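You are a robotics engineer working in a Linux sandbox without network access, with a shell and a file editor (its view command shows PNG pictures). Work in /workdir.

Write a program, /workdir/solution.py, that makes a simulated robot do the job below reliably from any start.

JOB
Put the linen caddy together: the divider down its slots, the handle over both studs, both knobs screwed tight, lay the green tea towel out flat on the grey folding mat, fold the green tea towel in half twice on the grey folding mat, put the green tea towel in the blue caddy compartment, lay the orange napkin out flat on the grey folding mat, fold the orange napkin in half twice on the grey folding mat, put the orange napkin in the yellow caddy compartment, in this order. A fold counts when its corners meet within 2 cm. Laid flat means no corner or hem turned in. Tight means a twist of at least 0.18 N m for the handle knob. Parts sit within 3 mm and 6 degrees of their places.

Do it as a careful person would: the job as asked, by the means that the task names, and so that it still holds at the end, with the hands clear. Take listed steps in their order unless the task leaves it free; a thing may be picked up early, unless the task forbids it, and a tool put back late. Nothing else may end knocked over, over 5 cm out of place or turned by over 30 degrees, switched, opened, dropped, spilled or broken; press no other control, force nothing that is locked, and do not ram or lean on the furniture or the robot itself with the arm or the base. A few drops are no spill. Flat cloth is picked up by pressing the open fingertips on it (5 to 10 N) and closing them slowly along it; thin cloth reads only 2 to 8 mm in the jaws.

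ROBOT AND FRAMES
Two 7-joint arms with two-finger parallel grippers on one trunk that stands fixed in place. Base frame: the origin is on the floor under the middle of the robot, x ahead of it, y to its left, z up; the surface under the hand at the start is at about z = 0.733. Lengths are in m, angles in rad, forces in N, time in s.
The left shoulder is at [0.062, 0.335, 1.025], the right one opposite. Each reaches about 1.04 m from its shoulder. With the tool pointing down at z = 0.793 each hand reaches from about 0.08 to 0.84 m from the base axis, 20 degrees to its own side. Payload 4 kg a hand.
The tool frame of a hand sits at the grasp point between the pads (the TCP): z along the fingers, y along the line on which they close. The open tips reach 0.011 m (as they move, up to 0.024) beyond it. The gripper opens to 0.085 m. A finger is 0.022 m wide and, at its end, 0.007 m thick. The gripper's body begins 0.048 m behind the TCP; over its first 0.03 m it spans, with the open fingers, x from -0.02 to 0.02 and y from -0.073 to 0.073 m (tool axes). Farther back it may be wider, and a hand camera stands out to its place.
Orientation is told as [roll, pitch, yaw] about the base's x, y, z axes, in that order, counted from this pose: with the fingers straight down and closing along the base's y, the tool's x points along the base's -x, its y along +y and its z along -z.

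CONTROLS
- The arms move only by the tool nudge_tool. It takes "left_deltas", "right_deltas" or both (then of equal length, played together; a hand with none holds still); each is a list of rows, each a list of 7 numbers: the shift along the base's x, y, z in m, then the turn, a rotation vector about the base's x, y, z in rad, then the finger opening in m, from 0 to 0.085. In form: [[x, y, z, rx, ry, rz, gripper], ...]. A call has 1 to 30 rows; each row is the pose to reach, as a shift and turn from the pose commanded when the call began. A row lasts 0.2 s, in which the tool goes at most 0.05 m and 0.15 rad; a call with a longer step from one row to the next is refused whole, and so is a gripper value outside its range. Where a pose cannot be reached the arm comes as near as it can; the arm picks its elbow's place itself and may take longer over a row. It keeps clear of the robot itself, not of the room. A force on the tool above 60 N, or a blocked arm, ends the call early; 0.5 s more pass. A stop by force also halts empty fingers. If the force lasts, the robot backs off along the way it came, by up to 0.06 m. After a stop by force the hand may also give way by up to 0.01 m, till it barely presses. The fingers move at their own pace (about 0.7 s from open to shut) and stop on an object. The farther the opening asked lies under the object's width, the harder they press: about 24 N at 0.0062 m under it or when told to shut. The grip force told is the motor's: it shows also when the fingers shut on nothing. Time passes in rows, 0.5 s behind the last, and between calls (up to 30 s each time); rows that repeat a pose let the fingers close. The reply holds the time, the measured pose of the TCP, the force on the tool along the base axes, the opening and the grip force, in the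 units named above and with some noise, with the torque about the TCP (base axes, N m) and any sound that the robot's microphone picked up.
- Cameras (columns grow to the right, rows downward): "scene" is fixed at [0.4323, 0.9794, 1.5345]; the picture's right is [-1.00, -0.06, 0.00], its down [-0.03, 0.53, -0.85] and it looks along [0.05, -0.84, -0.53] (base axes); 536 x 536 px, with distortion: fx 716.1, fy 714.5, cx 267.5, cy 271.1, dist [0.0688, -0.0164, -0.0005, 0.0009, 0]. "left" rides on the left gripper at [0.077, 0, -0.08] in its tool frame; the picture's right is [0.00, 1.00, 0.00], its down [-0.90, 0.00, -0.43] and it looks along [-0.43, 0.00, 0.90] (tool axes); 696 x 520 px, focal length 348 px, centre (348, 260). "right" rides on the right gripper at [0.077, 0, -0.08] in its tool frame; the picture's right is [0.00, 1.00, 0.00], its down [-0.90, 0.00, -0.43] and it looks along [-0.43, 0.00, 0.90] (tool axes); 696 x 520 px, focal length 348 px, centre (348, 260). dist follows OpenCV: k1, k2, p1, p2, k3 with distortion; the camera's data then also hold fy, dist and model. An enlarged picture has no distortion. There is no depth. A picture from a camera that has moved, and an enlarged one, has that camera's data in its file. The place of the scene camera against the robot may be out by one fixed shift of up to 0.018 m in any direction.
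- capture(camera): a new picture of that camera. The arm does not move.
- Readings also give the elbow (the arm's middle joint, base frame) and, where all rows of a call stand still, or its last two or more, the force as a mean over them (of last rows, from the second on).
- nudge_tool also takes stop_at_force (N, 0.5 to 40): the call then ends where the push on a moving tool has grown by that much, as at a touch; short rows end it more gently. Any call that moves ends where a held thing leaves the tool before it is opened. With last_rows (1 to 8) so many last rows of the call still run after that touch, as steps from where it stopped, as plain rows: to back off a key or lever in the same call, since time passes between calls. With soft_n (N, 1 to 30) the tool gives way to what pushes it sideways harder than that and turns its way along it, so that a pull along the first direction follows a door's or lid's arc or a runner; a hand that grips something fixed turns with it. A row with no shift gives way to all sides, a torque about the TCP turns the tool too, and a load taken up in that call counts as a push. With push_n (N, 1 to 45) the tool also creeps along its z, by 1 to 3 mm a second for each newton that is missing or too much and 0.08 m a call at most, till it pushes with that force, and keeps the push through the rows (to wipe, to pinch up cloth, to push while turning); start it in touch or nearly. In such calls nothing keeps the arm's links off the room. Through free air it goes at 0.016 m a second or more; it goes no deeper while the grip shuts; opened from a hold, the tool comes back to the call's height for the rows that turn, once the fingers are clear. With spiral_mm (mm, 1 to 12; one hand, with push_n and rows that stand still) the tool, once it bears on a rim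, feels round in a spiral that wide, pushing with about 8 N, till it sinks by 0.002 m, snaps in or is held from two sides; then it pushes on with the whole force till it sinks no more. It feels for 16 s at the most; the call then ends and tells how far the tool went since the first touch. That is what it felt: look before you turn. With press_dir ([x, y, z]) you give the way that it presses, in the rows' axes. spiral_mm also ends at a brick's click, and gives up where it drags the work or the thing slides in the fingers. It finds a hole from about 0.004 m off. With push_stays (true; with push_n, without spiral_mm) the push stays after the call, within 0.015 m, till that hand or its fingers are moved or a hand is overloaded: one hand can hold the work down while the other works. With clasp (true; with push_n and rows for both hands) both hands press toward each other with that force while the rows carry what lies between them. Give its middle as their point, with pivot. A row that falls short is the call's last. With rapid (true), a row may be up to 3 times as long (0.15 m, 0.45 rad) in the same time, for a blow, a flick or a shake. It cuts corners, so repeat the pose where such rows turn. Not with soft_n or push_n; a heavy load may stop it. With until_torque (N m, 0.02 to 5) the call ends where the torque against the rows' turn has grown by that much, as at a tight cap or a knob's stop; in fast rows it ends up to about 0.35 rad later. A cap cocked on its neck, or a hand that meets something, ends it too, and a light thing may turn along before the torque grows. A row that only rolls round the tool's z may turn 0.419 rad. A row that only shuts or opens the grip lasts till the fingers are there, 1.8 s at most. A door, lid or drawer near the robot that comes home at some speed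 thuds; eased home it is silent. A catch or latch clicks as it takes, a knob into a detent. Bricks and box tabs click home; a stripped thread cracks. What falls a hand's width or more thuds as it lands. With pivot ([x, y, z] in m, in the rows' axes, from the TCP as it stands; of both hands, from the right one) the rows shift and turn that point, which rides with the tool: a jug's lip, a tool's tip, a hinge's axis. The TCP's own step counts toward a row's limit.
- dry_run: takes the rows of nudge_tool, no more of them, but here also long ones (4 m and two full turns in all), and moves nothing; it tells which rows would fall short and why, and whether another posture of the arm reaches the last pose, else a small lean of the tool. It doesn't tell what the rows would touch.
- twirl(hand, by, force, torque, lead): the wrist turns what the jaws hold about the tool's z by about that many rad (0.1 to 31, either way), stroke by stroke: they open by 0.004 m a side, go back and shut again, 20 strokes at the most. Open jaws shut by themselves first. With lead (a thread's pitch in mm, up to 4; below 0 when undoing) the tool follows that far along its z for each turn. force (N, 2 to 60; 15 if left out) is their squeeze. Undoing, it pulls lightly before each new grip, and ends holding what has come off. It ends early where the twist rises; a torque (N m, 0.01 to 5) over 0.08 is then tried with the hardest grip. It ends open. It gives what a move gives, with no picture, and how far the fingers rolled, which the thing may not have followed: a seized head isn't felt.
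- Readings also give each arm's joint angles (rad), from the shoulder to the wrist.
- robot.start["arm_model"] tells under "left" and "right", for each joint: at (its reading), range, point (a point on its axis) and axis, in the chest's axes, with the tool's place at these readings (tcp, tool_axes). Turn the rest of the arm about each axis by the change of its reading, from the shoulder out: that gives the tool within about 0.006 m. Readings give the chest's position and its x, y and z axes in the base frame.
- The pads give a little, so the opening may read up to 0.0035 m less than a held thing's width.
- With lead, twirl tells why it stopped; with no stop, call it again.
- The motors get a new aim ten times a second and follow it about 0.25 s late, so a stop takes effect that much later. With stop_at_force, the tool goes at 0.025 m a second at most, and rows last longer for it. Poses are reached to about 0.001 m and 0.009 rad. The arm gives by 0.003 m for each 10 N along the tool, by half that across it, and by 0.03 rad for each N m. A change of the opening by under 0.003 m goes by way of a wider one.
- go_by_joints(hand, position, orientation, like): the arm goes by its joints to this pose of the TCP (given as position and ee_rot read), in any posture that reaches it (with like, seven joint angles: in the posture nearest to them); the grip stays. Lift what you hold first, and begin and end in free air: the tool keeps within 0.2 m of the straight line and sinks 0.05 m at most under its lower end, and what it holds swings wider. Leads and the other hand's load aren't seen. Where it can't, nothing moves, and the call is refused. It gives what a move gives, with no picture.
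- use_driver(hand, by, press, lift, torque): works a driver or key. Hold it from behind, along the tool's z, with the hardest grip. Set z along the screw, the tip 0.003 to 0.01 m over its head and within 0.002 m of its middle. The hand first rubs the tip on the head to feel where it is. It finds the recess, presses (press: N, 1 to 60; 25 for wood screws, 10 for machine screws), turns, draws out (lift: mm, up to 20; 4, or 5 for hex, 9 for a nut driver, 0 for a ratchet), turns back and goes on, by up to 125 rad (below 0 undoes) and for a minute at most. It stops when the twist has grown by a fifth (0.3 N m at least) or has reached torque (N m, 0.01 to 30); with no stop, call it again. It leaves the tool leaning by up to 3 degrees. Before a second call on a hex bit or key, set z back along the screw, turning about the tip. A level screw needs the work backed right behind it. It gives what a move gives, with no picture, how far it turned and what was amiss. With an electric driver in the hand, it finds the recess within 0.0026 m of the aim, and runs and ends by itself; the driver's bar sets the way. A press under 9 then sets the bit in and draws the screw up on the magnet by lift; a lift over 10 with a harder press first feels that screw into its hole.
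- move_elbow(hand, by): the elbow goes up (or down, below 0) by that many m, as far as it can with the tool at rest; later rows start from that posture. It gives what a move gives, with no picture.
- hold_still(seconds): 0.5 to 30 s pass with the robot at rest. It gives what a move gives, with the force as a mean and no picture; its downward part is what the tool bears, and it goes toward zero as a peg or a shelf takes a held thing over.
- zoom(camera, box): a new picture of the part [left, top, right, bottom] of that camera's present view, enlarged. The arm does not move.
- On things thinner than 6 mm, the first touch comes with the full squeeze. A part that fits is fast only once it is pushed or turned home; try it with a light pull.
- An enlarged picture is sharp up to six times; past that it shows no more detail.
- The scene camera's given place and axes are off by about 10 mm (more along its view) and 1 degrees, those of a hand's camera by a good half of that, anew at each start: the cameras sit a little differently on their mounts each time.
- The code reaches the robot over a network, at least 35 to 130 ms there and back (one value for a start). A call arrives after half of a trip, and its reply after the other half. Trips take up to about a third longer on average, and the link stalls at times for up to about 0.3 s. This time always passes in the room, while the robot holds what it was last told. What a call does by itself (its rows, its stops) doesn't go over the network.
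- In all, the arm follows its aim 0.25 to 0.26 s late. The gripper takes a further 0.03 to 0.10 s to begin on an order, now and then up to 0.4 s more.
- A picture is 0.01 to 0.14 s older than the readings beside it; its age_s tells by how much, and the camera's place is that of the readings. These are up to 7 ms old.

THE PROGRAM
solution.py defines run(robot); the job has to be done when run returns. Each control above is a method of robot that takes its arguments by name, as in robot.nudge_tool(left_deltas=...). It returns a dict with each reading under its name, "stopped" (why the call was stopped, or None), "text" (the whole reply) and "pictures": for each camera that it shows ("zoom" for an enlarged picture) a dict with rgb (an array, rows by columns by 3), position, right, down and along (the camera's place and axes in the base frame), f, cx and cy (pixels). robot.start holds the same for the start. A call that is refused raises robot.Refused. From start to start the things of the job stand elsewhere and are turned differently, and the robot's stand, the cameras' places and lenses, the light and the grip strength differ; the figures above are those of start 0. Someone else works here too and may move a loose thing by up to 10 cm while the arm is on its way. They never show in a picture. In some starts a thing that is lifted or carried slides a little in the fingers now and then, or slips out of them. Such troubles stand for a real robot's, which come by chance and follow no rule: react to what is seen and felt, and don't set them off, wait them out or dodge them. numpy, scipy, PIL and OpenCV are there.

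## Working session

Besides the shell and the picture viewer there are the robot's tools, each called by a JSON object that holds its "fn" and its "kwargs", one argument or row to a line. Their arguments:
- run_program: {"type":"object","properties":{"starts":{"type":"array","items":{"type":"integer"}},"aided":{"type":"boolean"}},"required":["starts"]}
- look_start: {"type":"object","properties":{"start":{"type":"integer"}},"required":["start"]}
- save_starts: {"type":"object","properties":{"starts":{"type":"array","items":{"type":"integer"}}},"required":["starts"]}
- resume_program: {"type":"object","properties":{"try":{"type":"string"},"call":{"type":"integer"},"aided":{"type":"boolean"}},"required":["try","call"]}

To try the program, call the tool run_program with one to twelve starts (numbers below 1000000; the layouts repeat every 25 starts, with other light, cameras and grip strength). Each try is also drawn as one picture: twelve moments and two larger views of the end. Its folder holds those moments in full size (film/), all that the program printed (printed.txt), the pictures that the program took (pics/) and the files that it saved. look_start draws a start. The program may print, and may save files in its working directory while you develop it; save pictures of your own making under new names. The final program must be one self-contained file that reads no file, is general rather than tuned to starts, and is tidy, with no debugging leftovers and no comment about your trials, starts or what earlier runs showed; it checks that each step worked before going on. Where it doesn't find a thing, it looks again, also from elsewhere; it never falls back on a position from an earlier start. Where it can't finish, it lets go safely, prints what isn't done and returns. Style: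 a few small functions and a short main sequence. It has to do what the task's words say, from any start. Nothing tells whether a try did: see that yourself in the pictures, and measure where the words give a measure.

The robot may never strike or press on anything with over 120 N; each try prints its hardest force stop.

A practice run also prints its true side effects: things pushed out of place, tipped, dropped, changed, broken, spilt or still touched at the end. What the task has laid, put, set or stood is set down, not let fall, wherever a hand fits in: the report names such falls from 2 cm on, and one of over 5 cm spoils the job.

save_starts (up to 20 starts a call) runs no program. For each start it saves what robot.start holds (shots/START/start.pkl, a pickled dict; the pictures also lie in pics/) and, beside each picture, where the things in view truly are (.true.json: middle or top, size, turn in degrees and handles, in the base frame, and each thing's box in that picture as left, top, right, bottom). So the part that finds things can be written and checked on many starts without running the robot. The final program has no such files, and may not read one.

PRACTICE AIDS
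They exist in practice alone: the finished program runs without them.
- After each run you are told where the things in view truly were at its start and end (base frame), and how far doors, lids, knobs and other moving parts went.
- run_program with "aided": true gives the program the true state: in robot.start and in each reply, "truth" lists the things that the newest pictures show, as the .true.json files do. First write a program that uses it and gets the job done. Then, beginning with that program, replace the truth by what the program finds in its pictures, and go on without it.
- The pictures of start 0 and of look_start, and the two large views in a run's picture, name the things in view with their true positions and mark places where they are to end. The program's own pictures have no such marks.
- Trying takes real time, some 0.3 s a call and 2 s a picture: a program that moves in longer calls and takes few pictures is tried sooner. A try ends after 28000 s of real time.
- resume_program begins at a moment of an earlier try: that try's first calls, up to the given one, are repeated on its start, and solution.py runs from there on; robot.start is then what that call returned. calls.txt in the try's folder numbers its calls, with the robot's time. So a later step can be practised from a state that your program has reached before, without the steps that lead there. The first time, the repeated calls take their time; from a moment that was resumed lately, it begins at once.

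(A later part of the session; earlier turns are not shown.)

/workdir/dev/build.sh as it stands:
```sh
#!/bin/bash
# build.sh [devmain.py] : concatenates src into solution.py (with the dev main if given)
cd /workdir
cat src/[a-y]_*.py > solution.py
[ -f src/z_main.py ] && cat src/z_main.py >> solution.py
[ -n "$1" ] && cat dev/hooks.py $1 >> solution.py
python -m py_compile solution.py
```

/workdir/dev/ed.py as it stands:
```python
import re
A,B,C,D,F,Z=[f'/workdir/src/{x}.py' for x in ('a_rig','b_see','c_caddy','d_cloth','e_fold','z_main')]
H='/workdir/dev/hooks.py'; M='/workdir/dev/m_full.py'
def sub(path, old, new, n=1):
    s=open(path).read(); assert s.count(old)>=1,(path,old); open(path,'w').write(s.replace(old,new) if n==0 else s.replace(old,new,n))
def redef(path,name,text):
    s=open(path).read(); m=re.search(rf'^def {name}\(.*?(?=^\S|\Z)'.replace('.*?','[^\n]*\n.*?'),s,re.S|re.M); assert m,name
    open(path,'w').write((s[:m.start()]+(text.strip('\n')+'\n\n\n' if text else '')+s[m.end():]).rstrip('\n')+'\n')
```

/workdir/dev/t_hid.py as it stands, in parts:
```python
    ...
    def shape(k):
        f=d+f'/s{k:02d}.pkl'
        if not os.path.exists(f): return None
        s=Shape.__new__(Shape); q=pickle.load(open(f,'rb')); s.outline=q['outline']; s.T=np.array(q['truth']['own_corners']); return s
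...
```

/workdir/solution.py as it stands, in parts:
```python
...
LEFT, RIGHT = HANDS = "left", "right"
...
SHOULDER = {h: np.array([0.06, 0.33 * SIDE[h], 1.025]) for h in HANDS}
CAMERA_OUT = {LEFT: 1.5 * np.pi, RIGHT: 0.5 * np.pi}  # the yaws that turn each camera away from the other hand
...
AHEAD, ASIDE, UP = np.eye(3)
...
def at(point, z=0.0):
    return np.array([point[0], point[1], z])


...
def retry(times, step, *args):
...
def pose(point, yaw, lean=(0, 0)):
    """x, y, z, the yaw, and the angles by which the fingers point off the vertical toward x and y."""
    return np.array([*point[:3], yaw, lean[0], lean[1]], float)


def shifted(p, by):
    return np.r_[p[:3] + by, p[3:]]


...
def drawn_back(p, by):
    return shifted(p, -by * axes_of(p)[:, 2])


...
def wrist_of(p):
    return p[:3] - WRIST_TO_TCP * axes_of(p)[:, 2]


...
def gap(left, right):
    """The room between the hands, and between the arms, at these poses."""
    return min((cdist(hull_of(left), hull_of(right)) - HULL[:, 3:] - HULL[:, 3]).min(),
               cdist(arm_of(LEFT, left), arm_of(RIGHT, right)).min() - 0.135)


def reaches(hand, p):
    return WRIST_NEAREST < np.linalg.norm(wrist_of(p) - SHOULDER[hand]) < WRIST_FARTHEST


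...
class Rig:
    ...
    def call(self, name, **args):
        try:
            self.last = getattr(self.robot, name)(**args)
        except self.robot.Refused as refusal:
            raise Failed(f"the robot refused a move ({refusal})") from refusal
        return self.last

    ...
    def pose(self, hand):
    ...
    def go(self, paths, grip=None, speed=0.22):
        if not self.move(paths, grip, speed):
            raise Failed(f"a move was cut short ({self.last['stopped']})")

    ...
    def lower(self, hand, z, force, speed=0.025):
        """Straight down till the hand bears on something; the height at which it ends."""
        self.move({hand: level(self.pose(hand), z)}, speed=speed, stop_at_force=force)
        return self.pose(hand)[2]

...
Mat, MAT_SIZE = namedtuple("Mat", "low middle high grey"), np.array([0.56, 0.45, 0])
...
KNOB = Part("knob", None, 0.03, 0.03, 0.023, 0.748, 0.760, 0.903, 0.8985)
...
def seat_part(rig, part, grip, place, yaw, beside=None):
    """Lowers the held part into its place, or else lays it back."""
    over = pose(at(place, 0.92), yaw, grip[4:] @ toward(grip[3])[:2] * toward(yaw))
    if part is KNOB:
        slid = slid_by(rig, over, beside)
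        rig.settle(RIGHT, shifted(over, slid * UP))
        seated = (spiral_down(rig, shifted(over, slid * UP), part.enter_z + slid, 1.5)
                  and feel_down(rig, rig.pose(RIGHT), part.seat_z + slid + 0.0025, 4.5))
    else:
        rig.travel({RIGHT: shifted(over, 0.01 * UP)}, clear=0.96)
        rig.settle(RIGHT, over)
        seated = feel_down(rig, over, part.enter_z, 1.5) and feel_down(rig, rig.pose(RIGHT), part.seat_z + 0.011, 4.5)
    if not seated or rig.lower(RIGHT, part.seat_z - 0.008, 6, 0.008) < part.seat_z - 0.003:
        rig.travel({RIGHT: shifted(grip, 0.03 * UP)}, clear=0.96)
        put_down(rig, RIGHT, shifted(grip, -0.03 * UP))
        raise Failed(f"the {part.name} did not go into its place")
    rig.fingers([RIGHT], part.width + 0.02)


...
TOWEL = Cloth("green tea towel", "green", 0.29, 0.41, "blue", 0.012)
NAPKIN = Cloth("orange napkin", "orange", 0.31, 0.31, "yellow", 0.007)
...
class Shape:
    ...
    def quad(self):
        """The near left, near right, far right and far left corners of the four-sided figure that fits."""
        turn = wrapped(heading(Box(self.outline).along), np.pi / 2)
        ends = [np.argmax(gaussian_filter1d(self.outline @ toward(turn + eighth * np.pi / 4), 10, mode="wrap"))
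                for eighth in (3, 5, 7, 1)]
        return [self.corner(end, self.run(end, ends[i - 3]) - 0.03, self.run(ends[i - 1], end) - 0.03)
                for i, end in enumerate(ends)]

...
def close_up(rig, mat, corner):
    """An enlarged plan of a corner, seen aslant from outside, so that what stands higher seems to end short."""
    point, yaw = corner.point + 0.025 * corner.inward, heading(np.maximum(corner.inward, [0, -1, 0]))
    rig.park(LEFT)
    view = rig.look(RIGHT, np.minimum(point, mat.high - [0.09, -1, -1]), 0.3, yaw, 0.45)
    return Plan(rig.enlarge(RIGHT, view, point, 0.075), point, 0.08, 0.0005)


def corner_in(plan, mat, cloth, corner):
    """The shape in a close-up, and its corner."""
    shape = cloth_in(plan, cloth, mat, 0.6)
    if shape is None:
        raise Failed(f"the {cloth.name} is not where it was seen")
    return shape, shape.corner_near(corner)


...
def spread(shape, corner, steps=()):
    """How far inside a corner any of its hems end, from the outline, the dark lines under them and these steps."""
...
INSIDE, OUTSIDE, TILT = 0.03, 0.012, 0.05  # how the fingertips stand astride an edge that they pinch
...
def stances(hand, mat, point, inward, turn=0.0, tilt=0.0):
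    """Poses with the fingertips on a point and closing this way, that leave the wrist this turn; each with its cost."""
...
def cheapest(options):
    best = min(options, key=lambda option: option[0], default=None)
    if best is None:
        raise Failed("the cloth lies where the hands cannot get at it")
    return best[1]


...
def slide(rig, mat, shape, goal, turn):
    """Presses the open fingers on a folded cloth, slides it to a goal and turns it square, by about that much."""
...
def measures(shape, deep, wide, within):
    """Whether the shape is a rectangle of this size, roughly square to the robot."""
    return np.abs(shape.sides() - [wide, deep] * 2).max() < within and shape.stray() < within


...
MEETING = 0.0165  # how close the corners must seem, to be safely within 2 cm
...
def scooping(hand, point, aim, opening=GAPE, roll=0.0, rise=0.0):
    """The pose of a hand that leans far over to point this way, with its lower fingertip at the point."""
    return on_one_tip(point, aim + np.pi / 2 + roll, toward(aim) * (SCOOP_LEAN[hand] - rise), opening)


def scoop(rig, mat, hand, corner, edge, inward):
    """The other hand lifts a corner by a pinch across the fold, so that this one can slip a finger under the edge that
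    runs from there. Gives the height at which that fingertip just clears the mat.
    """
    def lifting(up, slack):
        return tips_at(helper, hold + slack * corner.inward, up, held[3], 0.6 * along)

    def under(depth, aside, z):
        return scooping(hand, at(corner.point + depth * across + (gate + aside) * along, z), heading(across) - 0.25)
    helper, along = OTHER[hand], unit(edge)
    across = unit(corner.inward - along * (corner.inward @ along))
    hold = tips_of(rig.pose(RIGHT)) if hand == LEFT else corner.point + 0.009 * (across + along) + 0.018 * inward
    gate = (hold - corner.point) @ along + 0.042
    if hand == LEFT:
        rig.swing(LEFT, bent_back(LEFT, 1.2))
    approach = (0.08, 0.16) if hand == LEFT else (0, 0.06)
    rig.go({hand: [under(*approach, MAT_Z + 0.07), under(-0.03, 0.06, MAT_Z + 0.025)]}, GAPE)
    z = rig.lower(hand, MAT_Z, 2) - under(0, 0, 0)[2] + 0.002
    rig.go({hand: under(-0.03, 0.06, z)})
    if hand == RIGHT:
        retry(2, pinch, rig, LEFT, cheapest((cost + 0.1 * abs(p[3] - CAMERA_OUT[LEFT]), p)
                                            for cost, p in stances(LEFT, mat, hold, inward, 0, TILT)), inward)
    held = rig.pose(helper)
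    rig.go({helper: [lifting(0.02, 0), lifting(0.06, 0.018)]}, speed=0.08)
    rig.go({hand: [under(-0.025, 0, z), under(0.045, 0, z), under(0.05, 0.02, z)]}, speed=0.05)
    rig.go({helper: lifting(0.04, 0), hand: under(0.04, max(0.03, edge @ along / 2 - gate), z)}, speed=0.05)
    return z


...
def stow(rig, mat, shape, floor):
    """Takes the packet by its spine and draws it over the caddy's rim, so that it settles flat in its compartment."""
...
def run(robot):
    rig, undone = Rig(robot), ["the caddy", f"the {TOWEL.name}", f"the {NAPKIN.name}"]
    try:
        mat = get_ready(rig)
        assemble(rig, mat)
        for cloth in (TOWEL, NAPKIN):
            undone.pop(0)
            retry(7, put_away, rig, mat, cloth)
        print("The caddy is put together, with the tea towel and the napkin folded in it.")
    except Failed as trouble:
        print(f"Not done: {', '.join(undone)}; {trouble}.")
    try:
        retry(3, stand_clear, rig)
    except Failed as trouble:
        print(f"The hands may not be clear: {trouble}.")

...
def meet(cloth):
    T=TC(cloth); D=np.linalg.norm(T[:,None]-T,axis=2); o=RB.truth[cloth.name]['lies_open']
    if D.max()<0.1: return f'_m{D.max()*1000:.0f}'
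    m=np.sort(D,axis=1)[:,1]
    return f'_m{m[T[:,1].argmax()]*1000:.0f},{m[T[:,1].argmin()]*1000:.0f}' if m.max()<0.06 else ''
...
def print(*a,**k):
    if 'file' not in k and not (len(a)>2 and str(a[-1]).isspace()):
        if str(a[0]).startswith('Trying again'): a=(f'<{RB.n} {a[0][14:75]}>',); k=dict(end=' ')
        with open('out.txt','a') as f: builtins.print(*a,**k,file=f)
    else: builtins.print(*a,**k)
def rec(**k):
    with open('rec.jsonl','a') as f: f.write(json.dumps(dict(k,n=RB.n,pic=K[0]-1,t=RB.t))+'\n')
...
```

```bash
cd /workdir; cp dev/solution_126.py solution.py; cat > dev/t_feel.py <<'E'
import glob,json,numpy as np,sys
def sp(T): T=np.array(T); return round(np.linalg.norm(T[:,None]-T,axis=2).max())
R=[]
for f in sorted(glob.glob(f'runs/{sys.argv[1]}_start*/rec.jsonl')):
    rs=[json.loads(l) for l in open(f)]
    for i,r in enumerate(rs):
        if r['what']!='P': continue
        n=rs[i+1] if i+1<len(rs) and rs[i+1]['what']=='IN' else None
        inw=np.array(r['inward']); T=np.array(r['T0'])-r['point']; dep=T@inw; asd=T@np.cross([0,0,1],inw)
        eff=dep+np.maximum(np.abs(asd)-11,0)
        R.append((r['cloth'][0],sp(r['T0']),f[14:17],f"->{sp(r['T1'])} in {n and sp(n['T'])}{'' if not n or n['ok'] else '!'} S{r['S']}/{r['S2']} m{r['more']*1000:.0f} eff",','.join('%.0f'%e for e in eff),'| 2N',' '.join('%.1f'%v[0] for v in r['P'].values()),'| 5N',' '.join('%.1f'%v[2] for v in r['P'].values())))
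for r in sorted(R): print(*r)
E
python3 dev/t_feel.py 130; grep -h -B3 "passed its limit" runs/130_start308/log.txt | cut -c1-260; for s in 305 309; do tail -c 1500 runs/130_start$s/out.txt; echo; done
```

```text
g 8 322 ->6 in 9 S6/4 m0 eff -4,-3,-1,1 | 2N 8.3 6.8 6.1 5.7 5.8 5.5 6.3 | 5N 4.6 5.5 5.3 5.2 4.6 4.3 0.9
g 9 302 ->10 in 13 S8/5 m8 eff 8,8,3,3 | 2N 8.1 6.1 6.4 6.8 6.6 5.5 5.7 | 5N 4.9 5.1 4.8 4.5 3.9 2.5 0.8
g 11 307 ->9 in 11 S4/4 m8 eff 4,4,2,1 | 2N 8.5 6.9 6.1 6.1 5.8 6.3 5.9 | 5N 5.2 5.5 5.0 4.9 4.0 2.7 0.8
g 11 308 ->10 in 16 S15/15 m0 eff 7,5,9,6 | 2N 8.3 6.1 7.1 6.6 5.9 5.2 6.1 | 5N 5.2 5.0 4.9 4.4 2.5 0.9 0.9
g 12 301 ->10 in 12 S10/10 m0 eff -0,-1,2,6 | 2N 9.0 6.4 5.9 6.8 6.3 5.1 5.1 | 5N 4.9 5.3 4.9 4.8 4.4 3.6 1.0
g 13 303 ->12 in 10 S6/3 m0 eff 5,4,5,2 | 2N 8.7 6.5 6.6 5.8 6.3 6.4 5.7 | 5N 4.9 5.1 4.9 4.7 3.9 0.9 1.0
g 13 309 ->9 in None S13/11 m0 eff 6,2,9,4 | 2N 8.3 7.1 6.5 7.0 6.8 7.0 7.7 | 5N 5.0 5.3 4.9 4.4 3.2 1.4 0.7
g 14 305 ->11 in 12 S7/3 m0 eff 1,2,3,4 | 2N 9.7 7.1 5.6 5.9 6.7 5.8 6.4 | 5N 4.9 5.7 5.3 4.9 4.6 1.9 0.8
g 21 318 ->23 in 37 S9/6 m14 eff 21,22,5,4 | 2N 10.4 6.0 6.2 6.5 6.2 5.9 6.4 | 5N 5.0 4.5 4.0 2.9 2.8 2.1 1.0
g 22 304 ->23 in 30 S16/13 m14 eff 23,18,7,1 | 2N 8.8 6.0 5.8 4.9 4.3 5.8 5.8 | 5N 5.2 4.3 4.3 3.2 2.2 2.3 0.6
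g 25 300 ->25 in 30 S10/7 m20 eff 26,19,8,4 | 2N 8.0 5.9 5.4 5.0 6.0 5.9 6.5 | 5N 5.3 3.8 3.6 3.1 3.1 1.0 1.0
g 27 315 ->23 in 34 S21/11 m20 eff 23,22,12,8 | 2N 7.6 6.1 6.2 5.8 6.3 6.2 6.6 | 5N 5.0 3.6 3.3 2.8 2.1 0.9 0.8
o 6 303 ->6 in 21! S9/5 m8 eff 4,8,6,6 | 2N 11.0 4.8 5.8 5.0 6.0 5.0 7.0 | 5N 3.7 3.7 3.5 3.3 2.9 0.7 0.8
o 10 300 ->11 in 10 S6/5 m0 eff 6,4,3,3 | 2N 8.5 6.5 5.6 5.3 6.2 5.6 5.8 | 5N 3.5 3.7 3.9 3.4 2.9 1.5 0.9
o 10 301 ->10 in 12 S8/8 m0 eff 12,5,6,4 | 2N 7.1 5.2 5.8 6.2 4.9 5.4 6.0 | 5N 3.6 3.7 3.7 3.1 2.5 1.0 0.7
o 10 303 ->9 in 8 S6/5 m0 eff 5,4,6,8 | 2N 8.6 6.7 6.0 5.9 4.6 4.6 5.2 | 5N 3.7 3.7 3.4 3.4 2.6 0.8 0.9
o 10 322 ->9 in 9 S13/12 m0 eff 4,4,10,8 | 2N 7.7 5.1 5.3 5.4 5.9 6.4 5.8 | 5N 3.7 3.8 3.6 3.2 2.0 0.9 0.8
o 11 308 ->10 in 10 S15/12 m0 eff 2,2,10,7 | 2N 9.3 6.1 6.3 5.7 6.1 5.8 6.7 | 5N 3.7 3.6 3.7 3.5 2.3 1.6 1.0
o 15 304 ->13 in 8 S9/6 m0 eff 7,1,5,16 | 2N 9.0 6.6 5.1 6.8 5.2 6.5 5.7 | 5N 3.8 3.7 3.3 3.2 2.4 1.5 1.0
o 16 307 ->16 in 16 S9/9 m14 eff 16,16,7,3 | 2N 8.1 5.4 6.1 6.0 6.4 6.4 6.2 | 5N 3.9 3.4 3.1 2.8 2.3 0.8 1.0
o 17 318 ->17 in 14 S12/12 m0 eff 6,1,4,3 | 2N 8.2 6.8 5.0 6.2 6.0 5.4 4.4 | 5N 3.4 3.8 3.5 3.0 2.5 1.7 0.9
o 17 318 ->17 in 19 S16/16 m0 eff 2,12,10,5 | 2N 9.3 5.7 6.1 6.7 5.6 5.3 6.0 | 5N 3.6 3.5 3.5 3.2 2.0 1.5 0.9
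o 18 322 ->20 in 19 S13/13 m0 eff 11,8,6,6 | 2N 6.4 5.7 6.0 5.6 5.5 4.7 4.8 | 5N 3.9 3.4 3.4 2.7 2.0 1.0 0.7
65 t=119.1 (0.8s) nudge_tool {'right_deltas': 1} | R p[0.5593,-0.5455,0.8783] r[0.002,0.0,-1.574] F[0.8,-0.7,-0.1] M[-0.03,-0.03,0.01] o0.0461 g0.0 q7=1.861 {'left_mean force': [-0.02,0.18,0.04],'right_mean force': [-0.05,0.01,-0.04]}
66 t=121.5 (0.9s) nudge_tool {'right_deltas': 9} | R p[0.5588,-0.3626,0.8005] r[0.002,0.0,-1.574] F[0.2,0.2,-0.1] M[-0.01,0.02,-0.03] o0.0546 g0.0 q7=1.463
67 t=122.3 (0.4s) nudge_tool {'right_deltas': 1} | R p[0.5619,-0.3655,0.7801] r[0.019,-0.044,-1.583] F[-8.3,-1.4,36.1] M[-1.69,-0.12,-0.19] o0.0546 g0.0 q7=1.407
68 t=123.3 (0.6s) nudge_tool {'right_deltas': 1} | R p[0.5639,-0.3657,0.7783] r[0.03,-0.057,-1.588] F[-0.1,1.0,-0.3] M[-0.05,0.0,-0.01] o0.0546 g0.1 q7=1.382 STOP:stopped in row 1 (right hand): the force on the tool passed its limit at 73 N (the readings are f
--
70 t=127.1 (0.7s) capture {'camera': 'right'}
71 t=130.8 (1.8s) nudge_tool {'right_deltas': 15} | R p[0.5587,-0.3631,0.7991] r[-0.003,-0.004,-1.569] F[0.6,0.4,0.5] M[-0.01,-0.02,0.01] o0.0548 g0.0 q7=1.477 {'stops so far': '1,the hardest at 73 N'}
72 t=131.8 (0.5s) nudge_tool {'right_deltas': 1} | R p[0.5636,-0.3678,0.7803] r[0.024,-0.049,-1.583] F[-8.9,-4.0,38.1] M[-1.54,-0.11,-0.17] o0.0548 g0.0 q7=1.417 {'stops so far': '1,the hardest at 73 N'}
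73 t=132.8 (0.6s) nudge_tool {'right_deltas': 1} | R p[0.5647,-0.3677,0.7803] r[0.028,-0.059,-1.588] F[-1.1,1.4,0.8] M[-0.05,-0.01,-0.01] o0.0548 g0.1 q7=1.398 STOP:stopped in row 1 (right hand): the force on the tool passed its limit at 78 N (the readings are
handle knob1 the knob did not go into its place

green |0@118 o31 r3.1 |1@130 o35 r2.5 l2.4 t33 |2@152 o68 r2.0 l1.4 t26 |3@174 o97 |4@219 o99 r1.9 l2.6 t25 |5@244 o99 |6@259 o99 r2.0 l1.5 t26 |7@281 o99 |8@320 o99 r1.4 l2.2 t26 |9@343 o99 |10@369 o99 r2.4 l1.5 t26 |11@394 o99 |12@433 o98 r1.9 l1.9 t25 |13@456 o99 |14@471 o99 r2.3 l1.4 t25 |15@493 o98 |16@519 o98 r1.8 l1.7 t27 |17@544 o99 |18@570 o99 r2.0 l1.6 t25 |19@592 o99 |20@607 o99 r1.3 l1.8 <617 a move was cut short (stopped in row 12 (right hand): the hel> |21@629 o61 l1.5 r8.1 t24 |22@652 o75 r1.5 l1.3 t27 |23@675 o98 |24@716 o98 r2.5 l1.9 t25 |25@741 o100 |26@772 o100 r1.8 l1.7 t26 |27@794 o100 |28@856 o100 l3.8 r2.3 |29@897 o26_m14 |30@904 o26_m14 l7.1 
orange TIME


green |0@103 o27 r1.3 |1@115 o36_m32,25 l2.0 r1.7 t38 |2@138 o79 r1.1 l2.1 t39 |3@161 o99 |4@163 o99 l1.9 r0.6 t26 <177 a move was cut short (stopped in row 15 (right hand): the hel> |5@187 o52 r1.7 |6@199 o45 r1.6 |7@211 o43 r3.6 |8@223 o42 r1.3 |9@235 o26 r4.1 |10@247 o33 r2.2 l2.4 t30 |11@270 o69 r1.4 l4.6 t32 |12@292 o84 r2.2 l2.6 t29 |13@315 o84 r4.2 l2.3 t28 |14@337 o84 r2.0 l2.7 t28 |15@359 o83 r4.5 l3.1 t28 |16@381 o83 r1.6 |17@393 o27 r2.6 |18@405 o30 r3.1 |19@417 o39 r2.8 l2.5 t32 |20@440 o86 l5.6 r1.7 t25 |21@464 o91 |22@479 o91 r1.3 l2.0 t26 |23@501 o98 |24@546 o99 l2.3 r2.3 |25@587 o26_m13 |26@594 o26_m13 <634 the arm does not get to the cloth.> <636 the arm does not get to the cloth.> 
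green [OOR 638l 2] |30@644 o26_m9 r4.0 |31@656 o29 r4.4 |32@668 o47 r-0.3 r-0.2 <677 the pinch took no cloth.> |33@681 o48 l0.0 l3.7 r1.7 t36 |34@709 o73 r0.7 l2.4 <723 the cloth does not come taut between the hands.> |35@734 o20 r3.5 |36@746 o33 r2.2 l2.1 t39 TIME
```

```bash
cd /workdir; sed -n '/^627 /,/^638 /p' runs/130_start309/log.txt | cut -c1-420; grep -c "does not get to" runs/1[12]?_start*/out.txt runs/130_start*/out.txt runs/12[56]_start*/printed.txt | grep -v ":0"; for d in 300 ; do grep -A14 -m1 "'push_n': 2" runs/130_start$d/log.txt | cut -c1-190; done
```

```text
627 t=1339.3 (0.6s) capture {'camera': 'right'}
628 t=1341.9 (1.0s) nudge_tool {'right_deltas': 9} | R p[0.4252,-0.6078,1.0284] r[0.0,-0.003,1.58] F[0.5,0.4,0.2] M[-0.03,0.02,-0.02] o0.0852 g0.1 q7=-0.965
629 t=1341.9 (0.6s) capture {'camera': 'right'}
630 t=1346.4 (1.7s) nudge_tool {'right_deltas': 19} | R p[0.4964,-0.2357,0.8009] r[-1.012,-0.002,2.953] F[-0.3,1.2,0.5] M[-0.02,-0.03,-0.01] o0.0852 g0.2 q7=0.564
631 t=1348.1 (0.6s) nudge_tool {'right_deltas': 14,'stop_at_force': 2} | R p[0.4961,-0.2361,0.7813] r[-1.005,-0.004,2.953] F[0.0,0.6,0.7] M[-0.05,0.0,0.01] o0.0852 g0.2 q7=0.583 STOP:stopped in row 6 (right hand): the force on the tool changed by as much as was asked; the commanded pose now lies on the row's line,as far along as the tool got {'stopped in row 6 (right hand)': "the force on the tool changed by as much 
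632 t=1349.0 (0.4s) nudge_tool {'right_deltas': 1} | R p[0.4967,-0.2356,0.7834] r[-1.0,0.002,2.96] F[0.2,-0.5,0.1] M[0.02,0.01,0.03] o0.0852 g0.0 q7=0.581
633 t=1354.9 (2.0s) nudge_tool {'left_deltas': 19} | L p[0.5789,-0.2085,0.8133] r[-0.047,0.157,-3.075] F[-1.0,-0.5,1.4] M[-0.01,-0.04,0.03] o0.0423 g0.1 q7=-0.925
634 t=1355.7 (0.3s) nudge_tool {'left_deltas': 3} | L p[0.579,-0.2086,0.8136] r[-0.046,0.157,-3.075] F[-0.4,-0.6,-0.6] M[0.0,-0.01,-0.02] o0.0423 g0.1 q7=-0.925 {'left hand out of reach,approached as far as the arm can': 'row 1 (row 1: joint 4 at its end (1 is at the shoulder); short by 0.014 m and 0.017 rad)'}
635 t=1360.6 (1.7s) nudge_tool {'left_deltas': 5} | L p[0.5786,-0.2091,0.8138] r[-0.042,0.15,-3.086] F[0.3,0.5,0.6] M[-0.06,0.0,0.03] o0.0423 g0.1 q7=-0.895
636 t=1361.4 (0.3s) nudge_tool {'left_deltas': 3} | L p[0.5788,-0.2091,0.8139] r[-0.042,0.15,-3.086] F[-0.1,-0.9,-0.3] M[-0.02,-0.01,-0.01] o0.0423 g0.0 q7=-0.895 {'left hand out of reach,approached as far as the arm can': 'row 1 (row 1: joint 4 at its end (1 is at the shoulder); short by 0.015 m and 0.017 rad)'}
637 t=1362.7 (0.4s) nudge_tool {'left_deltas': 1} | L p[0.5787,-0.2091,0.814] r[-0.042,0.152,-3.086] F[0.4,-0.1,-0.1] M[0.01,-0.03,0.02] o0.0457 g0.0 q7=-0.895 {'left_mean force': [0.02,-0.12,0.14],'right_mean force': [-0.18,-0.13,-0.03]}
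638 t=1364.9 (0.9s) nudge_tool {'left_deltas': 2} | L p[0.5718,-0.2103,0.8528] r[-0.037,0.157,-3.086] F[0.4,-0.4,-0.8] M[-0.01,0.01,-0.01] o0.0457 g0.1 q7=-0.899 {'left hand out of reach,approached as far as the arm can': 'row 2 (row 2: joint 4 at its end (1 is at the shoulder); short by 0.02 m and 0.0 rad)'}
runs/117_start118/out.txt:1
runs/117_start122/out.txt:1
runs/121_start133/out.txt:1
runs/124_start160/out.txt:1
runs/124_start164/out.txt:1
runs/130_start309/out.txt:1
runs/125_start208/printed.txt:1
runs/125_start209/printed.txt:1
runs/126_start219/printed.txt:1
278 t=601.7 (3.2s) nudge_tool {'right_deltas': 14,'push_n': 2} | R p[0.4162,-0.0057,0.764] r[-0.005,0.005,-2.302] F[-0.6,0.8,0.4] M[-0.02,0.02,-0.01] o0.0001 g17.3 q7=-0.07 {'left_mean force
279 t=603.5 (3.7s) nudge_tool {'right_deltas': 6,'push_n': 5} | R p[0.4163,-0.0058,0.7613] r[-0.005,0.007,-2.302] F[1.3,-0.8,5.3] M[-0.06,0.03,0.04] o0.0001 g16.5 q7=-0.072 {'left_mean force
280 t=604.6 (2.0s) nudge_tool {'right_deltas': 2} | R p[0.3958,0.0109,0.7739] r[0.007,-0.003,-2.304] F[0.3,-0.4,-0.2] M[-0.01,0.01,0.0] o0.0001 g16.6 q7=-0.131
281 t=608.0 (3.9s) nudge_tool {'right_deltas': 14,'push_n': 2} | R p[0.3959,0.0112,0.7619] r[0.005,-0.004,-2.304] F[0.3,-0.1,0.1] M[-0.01,-0.01,-0.03] o0.0001 g17.2 q7=-0.133 {'left_mean for
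282 t=609.8 (3.5s) nudge_tool {'right_deltas': 6,'push_n': 5} | R p[0.396,0.0118,0.7598] r[0.007,-0.002,-2.304] F[0.4,-0.3,4.9] M[-0.08,0.0,0.02] o0.0001 g16.3 q7=-0.136 {'left_mean force': 
283 t=610.6 (1.4s) nudge_tool {'right_deltas': 1} | R p[0.3922,0.0151,0.7735] r[-0.002,-0.004,-2.304] F[-0.7,0.3,-0.1] M[0.0,-0.04,0.0] o0.0001 g17.0 q7=-0.131
284 t=614.1 (4.3s) nudge_tool {'right_deltas': 14,'push_n': 2} | R p[0.3922,0.0146,0.7614] r[-0.002,-0.005,-2.304] F[-0.1,-1.0,-0.5] M[0.03,0.02,0.01] o0.0001 g16.9 q7=-0.134 {'left_mean for
285 t=615.9 (3.3s) nudge_tool {'right_deltas': 6,'push_n': 5} | R p[0.3924,0.0149,0.7596] r[0.0,-0.004,-2.304] F[-0.1,-0.2,5.9] M[-0.07,0.03,0.02] o0.0001 g17.4 q7=-0.136 {'left_mean force':
286 t=616.8 (1.6s) nudge_tool {'right_deltas': 1} | R p[0.3886,0.0187,0.7729] r[-0.003,0.002,-2.295] F[0.1,-0.4,-0.3] M[0.02,-0.02,0.01] o0.0001 g17.0 q7=-0.134
287 t=620.4 (4.4s) nudge_tool {'right_deltas': 14,'push_n': 2} | R p[0.3885,0.0181,0.761] r[-0.003,0.002,-2.295] F[0.0,0.0,0.1] M[0.01,-0.01,0.02] o0.0001 g17.0 q7=-0.138 {'left_mean force':
288 t=622.2 (3.0s) nudge_tool {'right_deltas': 6,'push_n': 5} | R p[0.389,0.0189,0.7591] r[-0.002,0.003,-2.295] F[-0.7,-1.9,5.5] M[-0.05,0.02,-0.03] o0.0001 g17.4 q7=-0.14 {'left_mean force'
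289 t=622.2 (0.8s) capture {'camera': 'right'}
290 t=622.2 (0.7s) zoom {'camera': 'right','box': [233,216,455,439]}
291 t=623.3 (1.4s) nudge_tool {'right_deltas': 1} | R p[0.3847,0.0214,0.7736] r[-0.002,0.002,-2.305] F[-0.1,1.3,-0.8] M[-0.04,0.04,-0.03] o0.0001 g17.0 q7=-0.152
292 t=626.7 (4.3s) nudge_tool {'right_deltas': 14,'push_n': 2} | R p[0.385,0.021,0.762] r[-0.002,0.0,-2.305] F[-0.9,0.3,0.8] M[-0.01,-0.03,0.01] o0.0001 g16.5 q7=-0.154 {'left_mean force': [
```

```bash
cd /workdir; python3 - <<'E'
import sys; sys.path.insert(0,'dev')
from ed import *
redef(F,'neat','''
def four_deep(rig, mat, corner):
    """Whether the hidden layers reach into a corner too, from light touches farther in, on it, and on the bare mat."""
    stance, heights = cheapest(stances(RIGHT, mat, corner.point, corner.inward)), []
    for depth in (0.043, 0.007, -0.022):
        above = shifted(stance, depth * corner.inward + 0.025 * UP)
        rig.go({RIGHT: above}, 0.001)
        rig.go({RIGHT: shifted(above, -0.017 * UP)}, speed=0.02)
        rig.call("nudge_tool", right_deltas=[[0.0] * 6 + [0.001]] * 8, push_n=5)
        heights.append(rig.pose(RIGHT)[2])
        rig.go({RIGHT: above})
    full, felt, bare = heights
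    return felt - bare > 0.75 * (full - bare)


def neat(rig, mat, cloth, shape):
    """Whether a folded cloth has the size that it should, and its four corners meet."""
    if not measures(shape, cloth.length / 2, cloth.width / 2, 0.012):
        return False
    near = shape.quad()[0]
    seen, corner = corner_in(close_up(rig, mat, near), mat, cloth, near)
    return spread(seen, corner) < MEETING and four_deep(rig, mat, corner)
''')
sub(F,'''        retry(2, pinch, rig, LEFT, cheapest((cost + 0.1 * abs(p[3] - CAMERA_OUT[LEFT]), p)
                                            for cost, p in stances(LEFT, mat, hold, inward, 0, TILT)), inward)
''','''        stance = cheapest((cost + 0.1 * abs(p[3] - CAMERA_OUT[LEFT]), p)
                          for cost, p in stances(LEFT, mat, hold, inward, 0, TILT)
                          if reaches(LEFT, shifted(p, -inward * (INSIDE + OUTSIDE) / 2)))
        retry(2, pinch, rig, LEFT, stance, inward)
''')
sub(C,'''    if not seated or rig.lower(RIGHT, part.seat_z - 0.008, 6, 0.008) < part.seat_z - 0.003:
''','''    lowest = part.seat_z - (0.007 if part is KNOB else 0.003)  # a knob may also slide up in the fingers
    if not seated or rig.lower(RIGHT, lowest - 0.005, 6, 0.008) < lowest:
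''')
sub(Z,'retry(7, put_away','retry(9, put_away')
E
dev/build.sh; diff dev/solution_126.py solution.py; awk 'length>120' solution.py; cd /tmp; python3 - <<'E'
import sys; sys.path.insert(0,'/workdir')
from solution import *
np.set_printoptions(precision=3,suppress=True)
for cx,cy in((.5,-.185),(.55,-.185),(.65,-.185),(.55,-.235),(.5,-.285),(.55,-.285)):
    mid=np.array([cx,cy,.733]); mat=Mat(mid-MAT_SIZE/2,mid,mid+MAT_SIZE/2,0)
    for c in(TOWEL,NAPKIN):
        corner=np.array([min(.5,cx-.055)+c.length/4,cy+.225-.018-c.width/2,.736]); hold=corner+0.009*(ASIDE-AHEAD)+0.018*ASIDE; out=[]
        R=scooping(RIGHT,at(corner-0.03*ASIDE-(0.051+0.06)*AHEAD,0.737),np.pi/2-0.25)
        for m in (0,0.021):
            p=cheapest((cost + 0.1 * abs(p[3] - CAMERA_OUT[LEFT]), p) for cost, p in stances(LEFT, mat, hold, ASIDE, 0, TILT) if reaches(LEFT, shifted(p, -ASIDE * m)))
            t=shifted(p,-0.021*ASIDE); out+=[p[3:],round(np.linalg.norm(wrist_of(drawn_back(t,0.06))-SHOULDER[LEFT]),3),round(gap(t,R),3)]
        print(cx,cy,c.colour,*out)
E
```

```text
764c764,765
<     if not seated or rig.lower(RIGHT, part.seat_z - 0.008, 6, 0.008) < part.seat_z - 0.003:
---
>     lowest = part.seat_z - (0.007 if part is KNOB else 0.003)  # a knob may also slide up in the fingers
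>     if not seated or rig.lower(RIGHT, lowest - 0.005, 6, 0.008) < lowest:
1430,1431c1431,1434
<         retry(2, pinch, rig, LEFT, cheapest((cost + 0.1 * abs(p[3] - CAMERA_OUT[LEFT]), p)
<                                             for cost, p in stances(LEFT, mat, hold, inward, 0, TILT)), inward)
---
>         stance = cheapest((cost + 0.1 * abs(p[3] - CAMERA_OUT[LEFT]), p)
>                           for cost, p in stances(LEFT, mat, hold, inward, 0, TILT)
>                           if reaches(LEFT, shifted(p, -inward * (INSIDE + OUTSIDE) / 2)))
>         retry(2, pinch, rig, LEFT, stance, inward)
1521a1525,1538
> def four_deep(rig, mat, corner):
>     """Whether the hidden layers reach into a corner too, from light touches farther in, on it, and on the bare mat."""
>     stance, heights = cheapest(stances(RIGHT, mat, corner.point, corner.inward)), []
>     for depth in (0.043, 0.007, -0.022):
>         above = shifted(stance, depth * corner.inward + 0.025 * UP)
>         rig.go({RIGHT: above}, 0.001)
>         rig.go({RIGHT: shifted(above, -0.017 * UP)}, speed=0.02)
>         rig.call("nudge_tool", right_deltas=[[0.0] * 6 + [0.001]] * 8, push_n=5)
>         heights.append(rig.pose(RIGHT)[2])
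>         rig.go({RIGHT: above})
>     full, felt, bare = heights
>     return felt - bare > 0.75 * (full - bare)
> 
> 
1524,1526c1541,1545
<     corner = shape.quad()[0]
<     return (measures(shape, cloth.length / 2, cloth.width / 2, 0.012)
<             and spread(*corner_in(close_up(rig, mat, corner), mat, cloth, corner)) < MEETING)
---
>     if not measures(shape, cloth.length / 2, cloth.width / 2, 0.012):
>         return False
>     near = shape.quad()[0]
>     seen, corner = corner_in(close_up(rig, mat, near), mat, cloth, near)
>     return spread(seen, corner) < MEETING and four_deep(rig, mat, corner)
1602c1621
<             retry(7, put_away, rig, mat, cloth)
---
>             retry(9, put_away, rig, mat, cloth)
0.5 -0.185 green [ 3.142 -0.     0.05 ] 0.676 0.014 [ 3.142 -0.     0.05 ] 0.676 0.014
0.5 -0.185 orange [ 3.142 -0.     0.05 ] 0.666 0.014 [ 3.142 -0.     0.05 ] 0.666 0.014
0.55 -0.185 green [ 3.142 -0.     0.05 ] 0.712 0.014 [ 3.142 -0.     0.05 ] 0.712 0.014
0.55 -0.185 orange [ 3.142 -0.     0.05 ] 0.701 0.014 [ 3.142 -0.     0.05 ] 0.701 0.014
0.65 -0.185 green [ 3.142 -0.     0.05 ] 0.716 0.014 [ 3.142 -0.     0.05 ] 0.716 0.014
0.65 -0.185 orange [ 3.142 -0.     0.05 ] 0.704 0.014 [ 3.142 -0.     0.05 ] 0.704 0.014
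0.55 -0.235 green [3.142 0.05  0.05 ] 0.732 0.007 [3.142 0.1   0.05 ] 0.718 -0.0
0.55 -0.235 orange [ 3.142 -0.     0.05 ] 0.736 0.014 [3.142 0.05  0.05 ] 0.722 0.007
0.5 -0.285 green [3.142 0.05  0.05 ] 0.736 0.007 [3.142 0.1   0.05 ] 0.724 -0.0
0.5 -0.285 orange [ 3.142 -0.     0.05 ] 0.74 0.014 [3.142 0.1   0.05 ] 0.717 -0.0
0.55 -0.285 green [3.142 0.2   0.05 ] 0.73 -0.013 [3.142 0.25  0.05 ] 0.717 -0.019
0.55 -0.285 orange [3.142 0.15  0.05 ] 0.735 -0.007 [3.142 0.25  0.05 ] 0.711 -0.019
```

```bash
cd /workdir; python3 - <<'E'
import sys; sys.path.insert(0,'dev')
from ed import *
redef(F,'turn_back','''
def turn_back(rig, mat, cloth, shape):
    """Turns the packet's spine toward the caddy, at the mat's left edge and within the left hand's reach."""
    goal = at([min(0.5, mat.middle[0] - 0.055, mat.high[1] + 0.505), mat.high[1] - 0.015 - cloth.width / 4])
    return slide(rig, mat, shape, goal, np.pi / 2)
''')
E
dev/build.sh; awk 'length>120' solution.py; cp -r src dev/src_131
```

```text
(no output)
```

{"fn": "run_program", "kwargs": {
  "starts": [224,225,226,227,228,229,230,231,232,233,234,236]
}}

```text
start 224: the program ran to its end; ended at 3075 s after 1292 calls; force stops 0; side effects: none; picture: runs/131_start224/film.png
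truly, at the start (base frame, m): caddy divider middle [0.645, -0.16, 0.761], turned 147.0 degrees; caddy handle middle [0.414, -0.155, 0.741], turned -30.0 degrees; handle knob middle [0.332, -0.352, 0.744], turned -146.0 degrees; handle knob middle [0.492, -0.401, 0.744], turned 118.0 degrees; green tea towel middle [0.388, 0.107, 0.747], its own corners [[0.349, 0.188, 0.731], [0.322, 0.125, 0.734], [0.5, 0.054, 0.731], [0.518, 0.113, 0.731]], 26% lying open; grey folding mat top [0.55, -0.235, 0.733], turned -90.0 degrees; blue caddy compartment top [0.429, -0.595, 0.736], turned -90.0 degrees; orange napkin middle [0.677, 0.109, 0.746], its own corners [[0.714, 0.123, 0.731], [0.763, 0.078, 0.735], [0.672, 0.038, 0.731], [0.609, 0.224, 0.731]], 32% lying open; yellow caddy compartment top [0.672, -0.595, 0.736], turned -90.0 degrees; linen caddy middle [0.54, -0.595, 0.805], turned -90.0 degrees; fountain tower middle [0.49, 0.328, 0.797], turned -90.0 degrees; fountain auger middle [0.585, 0.348, 0.819], turned -90.0 degrees; small tier middle [0.375, 0.343, 0.743], turned -90.0 degrees
truly, at the end (base frame, m): caddy divider middle [0.557, -0.593, 0.764], turned 90.0 degrees; caddy handle middle [0.556, -0.594, 0.858], turned -90.0 degrees; handle knob middle [0.557, -0.711, 0.877], turned -103.0 degrees; handle knob middle [0.556, -0.477, 0.877], turned -31.0 degrees; green tea towel middle [0.413, -0.616, 0.74], its own corners [[0.307, -0.551, 0.74], [0.308, -0.559, 0.74], [0.307, -0.561, 0.737], [0.311, -0.557, 0.742]], 26% lying open; grey folding mat top [0.55, -0.235, 0.733], turned -90.0 degrees; blue caddy compartment top [0.425, -0.594, 0.736], turned -90.0 degrees; orange napkin middle [0.684, -0.602, 0.739], its own corners [[0.612, -0.531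, 0.743], [0.605, -0.531, 0.737], [0.608, -0.531, 0.738], [0.613, -0.528, 0.741]], 27% lying open; yellow caddy compartment top [0.668, -0.594, 0.736], turned -90.0 degrees; linen caddy middle [0.536, -0.594, 0.805], turned -90.0 degrees; fountain tower middle [0.49, 0.328, 0.797], turned -90.0 degrees; small tier middle [0.375, 0.343, 0.743], turned -90.0 degrees; fountain auger middle [0.585, 0.348, 0.819], turned -90.0 degrees
Trying again: the handle is not in the fingers.
Trying again: a move was cut short (stopped in row 2 (right hand): the held thing left the tool; the commanded pose is now the measured one).
Trying again: the knob had fallen.
Trying again: the corners of the green tea towel do not meet.
Trying again: the cloth does not come taut between the hands.
Trying again: the corners of the orange napkin do not meet.
Trying again: a move was cut short (stopped in row 3 (right hand): the held thing left the tool; the commanded pose is now the measured one).
Trying again: a move was cut short (stopped in row 12 (left hand): the held thing left the tool; the commanded pose is now the measured one).
Trying again: a move was cut short (stopped in row 3 (right hand): the held thing left the tool; the commanded pose is now the measured one).
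The caddy is put together, with the tea towel and the napkin folded in it.

start 225: the program ran to its end; ended at 2951 s after 1293 calls; force stops 0; side effects: none; picture: runs/131_start225/film.png
truly, at the start (base frame, m): caddy divider middle [0.62, -0.285, 0.761], turned -97.0 degrees; caddy handle middle [0.44, -0.12, 0.741], turned 177.0 degrees; handle knob middle [0.746, -0.272, 0.744], turned -176.0 degrees; handle knob middle [0.509, -0.248, 0.744], turned 71.0 degrees; green tea towel middle [0.402, 0.168, 0.746], its own corners [[0.376, 0.258, 0.731], [0.34, 0.185, 0.733], [0.513, 0.074, 0.731], [0.547, 0.149, 0.732]], 29% lying open; grey folding mat top [0.55, -0.185, 0.733], turned -90.0 degrees; blue caddy compartment top [0.429, -0.545, 0.736], turned -90.0 degrees; orange napkin middle [0.663, 0.147, 0.747], its own corners [[0.707, 0.174, 0.731], [0.751, 0.106, 0.731], [0.601, 0.043, 0.731], [0.611, 0.263, 0.731]], 33% lying open; yellow caddy compartment top [0.672, -0.545, 0.736], turned -90.0 degrees; fountain tower middle [0.49, 0.378, 0.797], turned -90.0 degrees; fountain auger middle [0.585, 0.398, 0.819], turned -90.0 degrees; peg stand middle [0.585, 0.398, 0.741], turned -90.0 degrees; linen caddy middle [0.54, -0.545, 0.805], turned -90.0 degrees; small tier middle [0.375, 0.393, 0.743], turned -90.0 degrees
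truly, at the end (base frame, m): caddy divider middle [0.562, -0.545, 0.764], turned -90.0 degrees; caddy handle middle [0.562, -0.545, 0.858], turned 90.0 degrees; handle knob middle [0.561, -0.428, 0.877], turned -137.0 degrees; handle knob middle [0.562, -0.662, 0.877], turned 110.0 degrees; green tea towel middle [0.421, -0.558, 0.74], its own corners [[0.317, -0.497, 0.752], [0.319, -0.498, 0.737], [0.318, -0.495, 0.738], [0.321, -0.493, 0.739]], 26% lying open; grey folding mat top [0.55, -0.185, 0.733], turned -90.0 degrees; blue caddy compartment top [0.43, -0.545, 0.736], turned -90.0 degrees; orange napkin middle [0.683, -0.554, 0.739], its own corners [[0.608, -0.487, 0.737], [0.606, -0.484, 0.748], [0.605, -0.483, 0.742], [0.609, -0.485, 0.737]], 26% lying open; yellow caddy compartment top [0.673, -0.545, 0.736], turned -90.0 degrees; linen caddy middle [0.541, -0.545, 0.805], turned -90.0 degrees; fountain tower middle [0.49, 0.378, 0.797], turned -90.0 degrees; fountain crown middle [0.35, 0.498, 0.742], turned -90.0 degrees; small tier middle [0.375, 0.393, 0.743], turned -90.0 degrees; medium tier middle [0.475, 0.483, 0.743], turned -90.0 degrees; fountain auger middle [0.585, 0.398, 0.819], turned -90.0 degrees; tier spacer middle [0.34, 0.593, 0.738], turned -90.0 degrees
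Trying again: the handle is not in the fingers.
Trying again: a move was cut short (stopped in row 4 (right hand): the held thing left the tool; the commanded pose is now the measured one).
Trying again: the corners of the orange napkin do not meet.
Trying again: the pinch took no cloth.
Trying again: a move was cut short (stopped in row 11 (left hand): the held thing left the tool; the commanded pose is now the measured one).
The caddy is put together, with the tea towel and the napkin folded in it.

start 226: the program ran to its end; ended at 3042 s after 1286 calls; force stops 0; side effects: none; picture: runs/131_start226/film.png
truly, at the start (base frame, m): caddy divider middle [0.493, -0.099, 0.761], turned -91.0 degrees; caddy handle middle [0.757, -0.306, 0.741], turned -20.0 degrees; handle knob middle [0.567, -0.368, 0.744], turned -116.0 degrees; handle knob middle [0.688, -0.186, 0.744], turned 131.0 degrees; green tea towel middle [0.49, 0.17, 0.748], its own corners [[0.483, 0.249, 0.731], [0.437, 0.199, 0.742], [0.561, 0.04, 0.734], [0.613, 0.138, 0.731]], 28% lying open; grey folding mat top [0.65, -0.185, 0.733], turned -90.0 degrees; blue caddy compartment top [0.529, -0.545, 0.736], turned -90.0 degrees; orange napkin middle [0.811, 0.152, 0.746], its own corners [[0.842, 0.184, 0.731], [0.9, 0.121, 0.731], [0.824, 0.076, 0.731], [0.718, 0.269, 0.731]], 35% lying open; yellow caddy compartment top [0.772, -0.545, 0.736], turned -90.0 degrees; linen caddy middle [0.64, -0.545, 0.805], turned -90.0 degrees
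truly, at the end (base frame, m): caddy divider middle [0.66, -0.546, 0.764], turned -90.0 degrees; caddy handle middle [0.66, -0.545, 0.858], turned -90.0 degrees; handle knob middle [0.66, -0.428, 0.877], turned -64.0 degrees; handle knob middle [0.659, -0.662, 0.877], turned 175.0 degrees; green tea towel middle [0.519, -0.56, 0.74], its own corners [[0.413, -0.497, 0.739], [0.413, -0.498, 0.743], [0.412, -0.502, 0.744], [0.416, -0.504, 0.737]], 25% lying open; grey folding mat top [0.65, -0.185, 0.733], turned -90.0 degrees; blue caddy compartment top [0.528, -0.545, 0.736], turned -90.0 degrees; orange napkin middle [0.794, -0.555, 0.739], its own corners [[0.723, -0.481, 0.739], [0.722, -0.482, 0.739], [0.721, -0.482, 0.737], [0.722, -0.484, 0.748]], 25% lying open; yellow caddy compartment top [0.771, -0.546, 0.736], turned -90.0 degrees; linen caddy middle [0.639, -0.545, 0.805], turned -90.0 degrees
Trying again: a move was cut short (stopped in row 1 (right hand): the held thing left the tool; the commanded pose is now the measured one).
Trying again: the corners of the orange napkin do not meet.
Trying again: a move was cut short (stopped in row 5 (right hand): the held thing left the tool; the commanded pose is now the measured one).
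Trying again: the pinch took no cloth.
Trying again: the corners of the orange napkin do not meet.
Trying again: the cloth does not come taut between the hands.
Trying again: the pinch took no cloth.
Trying again: the corners of the orange napkin do not meet.
The caddy is put together, with the tea towel and the napkin folded in it.

start 227: the program ran to its end; ended at 2854 s after 1197 calls; force stops 0; side effects: none; picture: runs/131_start227/film.png
truly, at the start (base frame, m): caddy divider middle [0.679, -0.308, 0.761], turned 57.0 degrees; caddy handle middle [0.465, -0.231, 0.741], turned -172.0 degrees; handle knob middle [0.453, -0.333, 0.744], turned 157.0 degrees; handle knob middle [0.592, -0.119, 0.744], turned 13.0 degrees; green tea towel middle [0.382, 0.197, 0.746], its own corners [[0.362, 0.276, 0.731], [0.37, 0.191, 0.731], [0.481, 0.104, 0.731], [0.528, 0.169, 0.732]], 28% lying open; grey folding mat top [0.55, -0.185, 0.733], turned -90.0 degrees; blue caddy compartment top [0.429, -0.545, 0.736], turned -90.0 degrees; orange napkin middle [0.668, 0.143, 0.747], its own corners [[0.712, 0.17, 0.73], [0.757, 0.099, 0.731], [0.667, 0.044, 0.731], [0.588, 0.252, 0.731]], 27% lying open; yellow caddy compartment top [0.672, -0.545, 0.736], turned -90.0 degrees; linen caddy middle [0.54, -0.545, 0.805], turned -90.0 degrees; fountain tower middle [0.49, 0.378, 0.797], turned -90.0 degrees; fountain auger middle [0.585, 0.398, 0.819], turned -90.0 degrees; peg stand middle [0.585, 0.398, 0.741], turned -90.0 degrees
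truly, at the end (base frame, m): caddy divider middle [0.565, -0.543, 0.764], turned 91.0 degrees; caddy handle middle [0.565, -0.544, 0.858], turned -89.0 degrees; handle knob middle [0.563, -0.427, 0.877], turned -164.0 degrees; handle knob middle [0.566, -0.661, 0.877], turned 51.0 degrees; green tea towel middle [0.427, -0.569, 0.741], its own corners [[0.319, -0.512, 0.738], [0.33, -0.507, 0.741], [0.318, -0.51, 0.74], [0.32, -0.511, 0.737]], 25% lying open; grey folding mat top [0.55, -0.185, 0.733], turned -90.0 degrees; blue caddy compartment top [0.433, -0.545, 0.736], turned -89.0 degrees; orange napkin middle [0.688, -0.55, 0.739], its own corners [[0.616, -0.477, 0.741], [0.616, -0.478, 0.737], [0.614, -0.479, 0.737], [0.614, -0.479, 0.746]], 26% lying open; yellow caddy compartment top [0.676, -0.542, 0.736], turned -89.0 degrees; linen caddy middle [0.545, -0.544, 0.805], turned -89.0 degrees; fountain tower middle [0.49, 0.378, 0.797], turned -90.0 degrees; fountain auger middle [0.585, 0.398, 0.819], turned -90.0 degrees; fountain base middle [0.49, 0.633, 0.772], turned -90.0 degrees; auger cap middle [0.58, 0.498, 0.742], turned -90.0 degrees; peg stand middle [0.585, 0.398, 0.741], turned -90.0 degrees
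Trying again: a move was cut short (stopped in row 3 (right hand): the held thing left the tool; the commanded pose is now the measured one).
Trying again: the orange napkin did not stay neatly folded.
Trying again: the pinch took no cloth.
Trying again: the cloth does not come taut between the hands.
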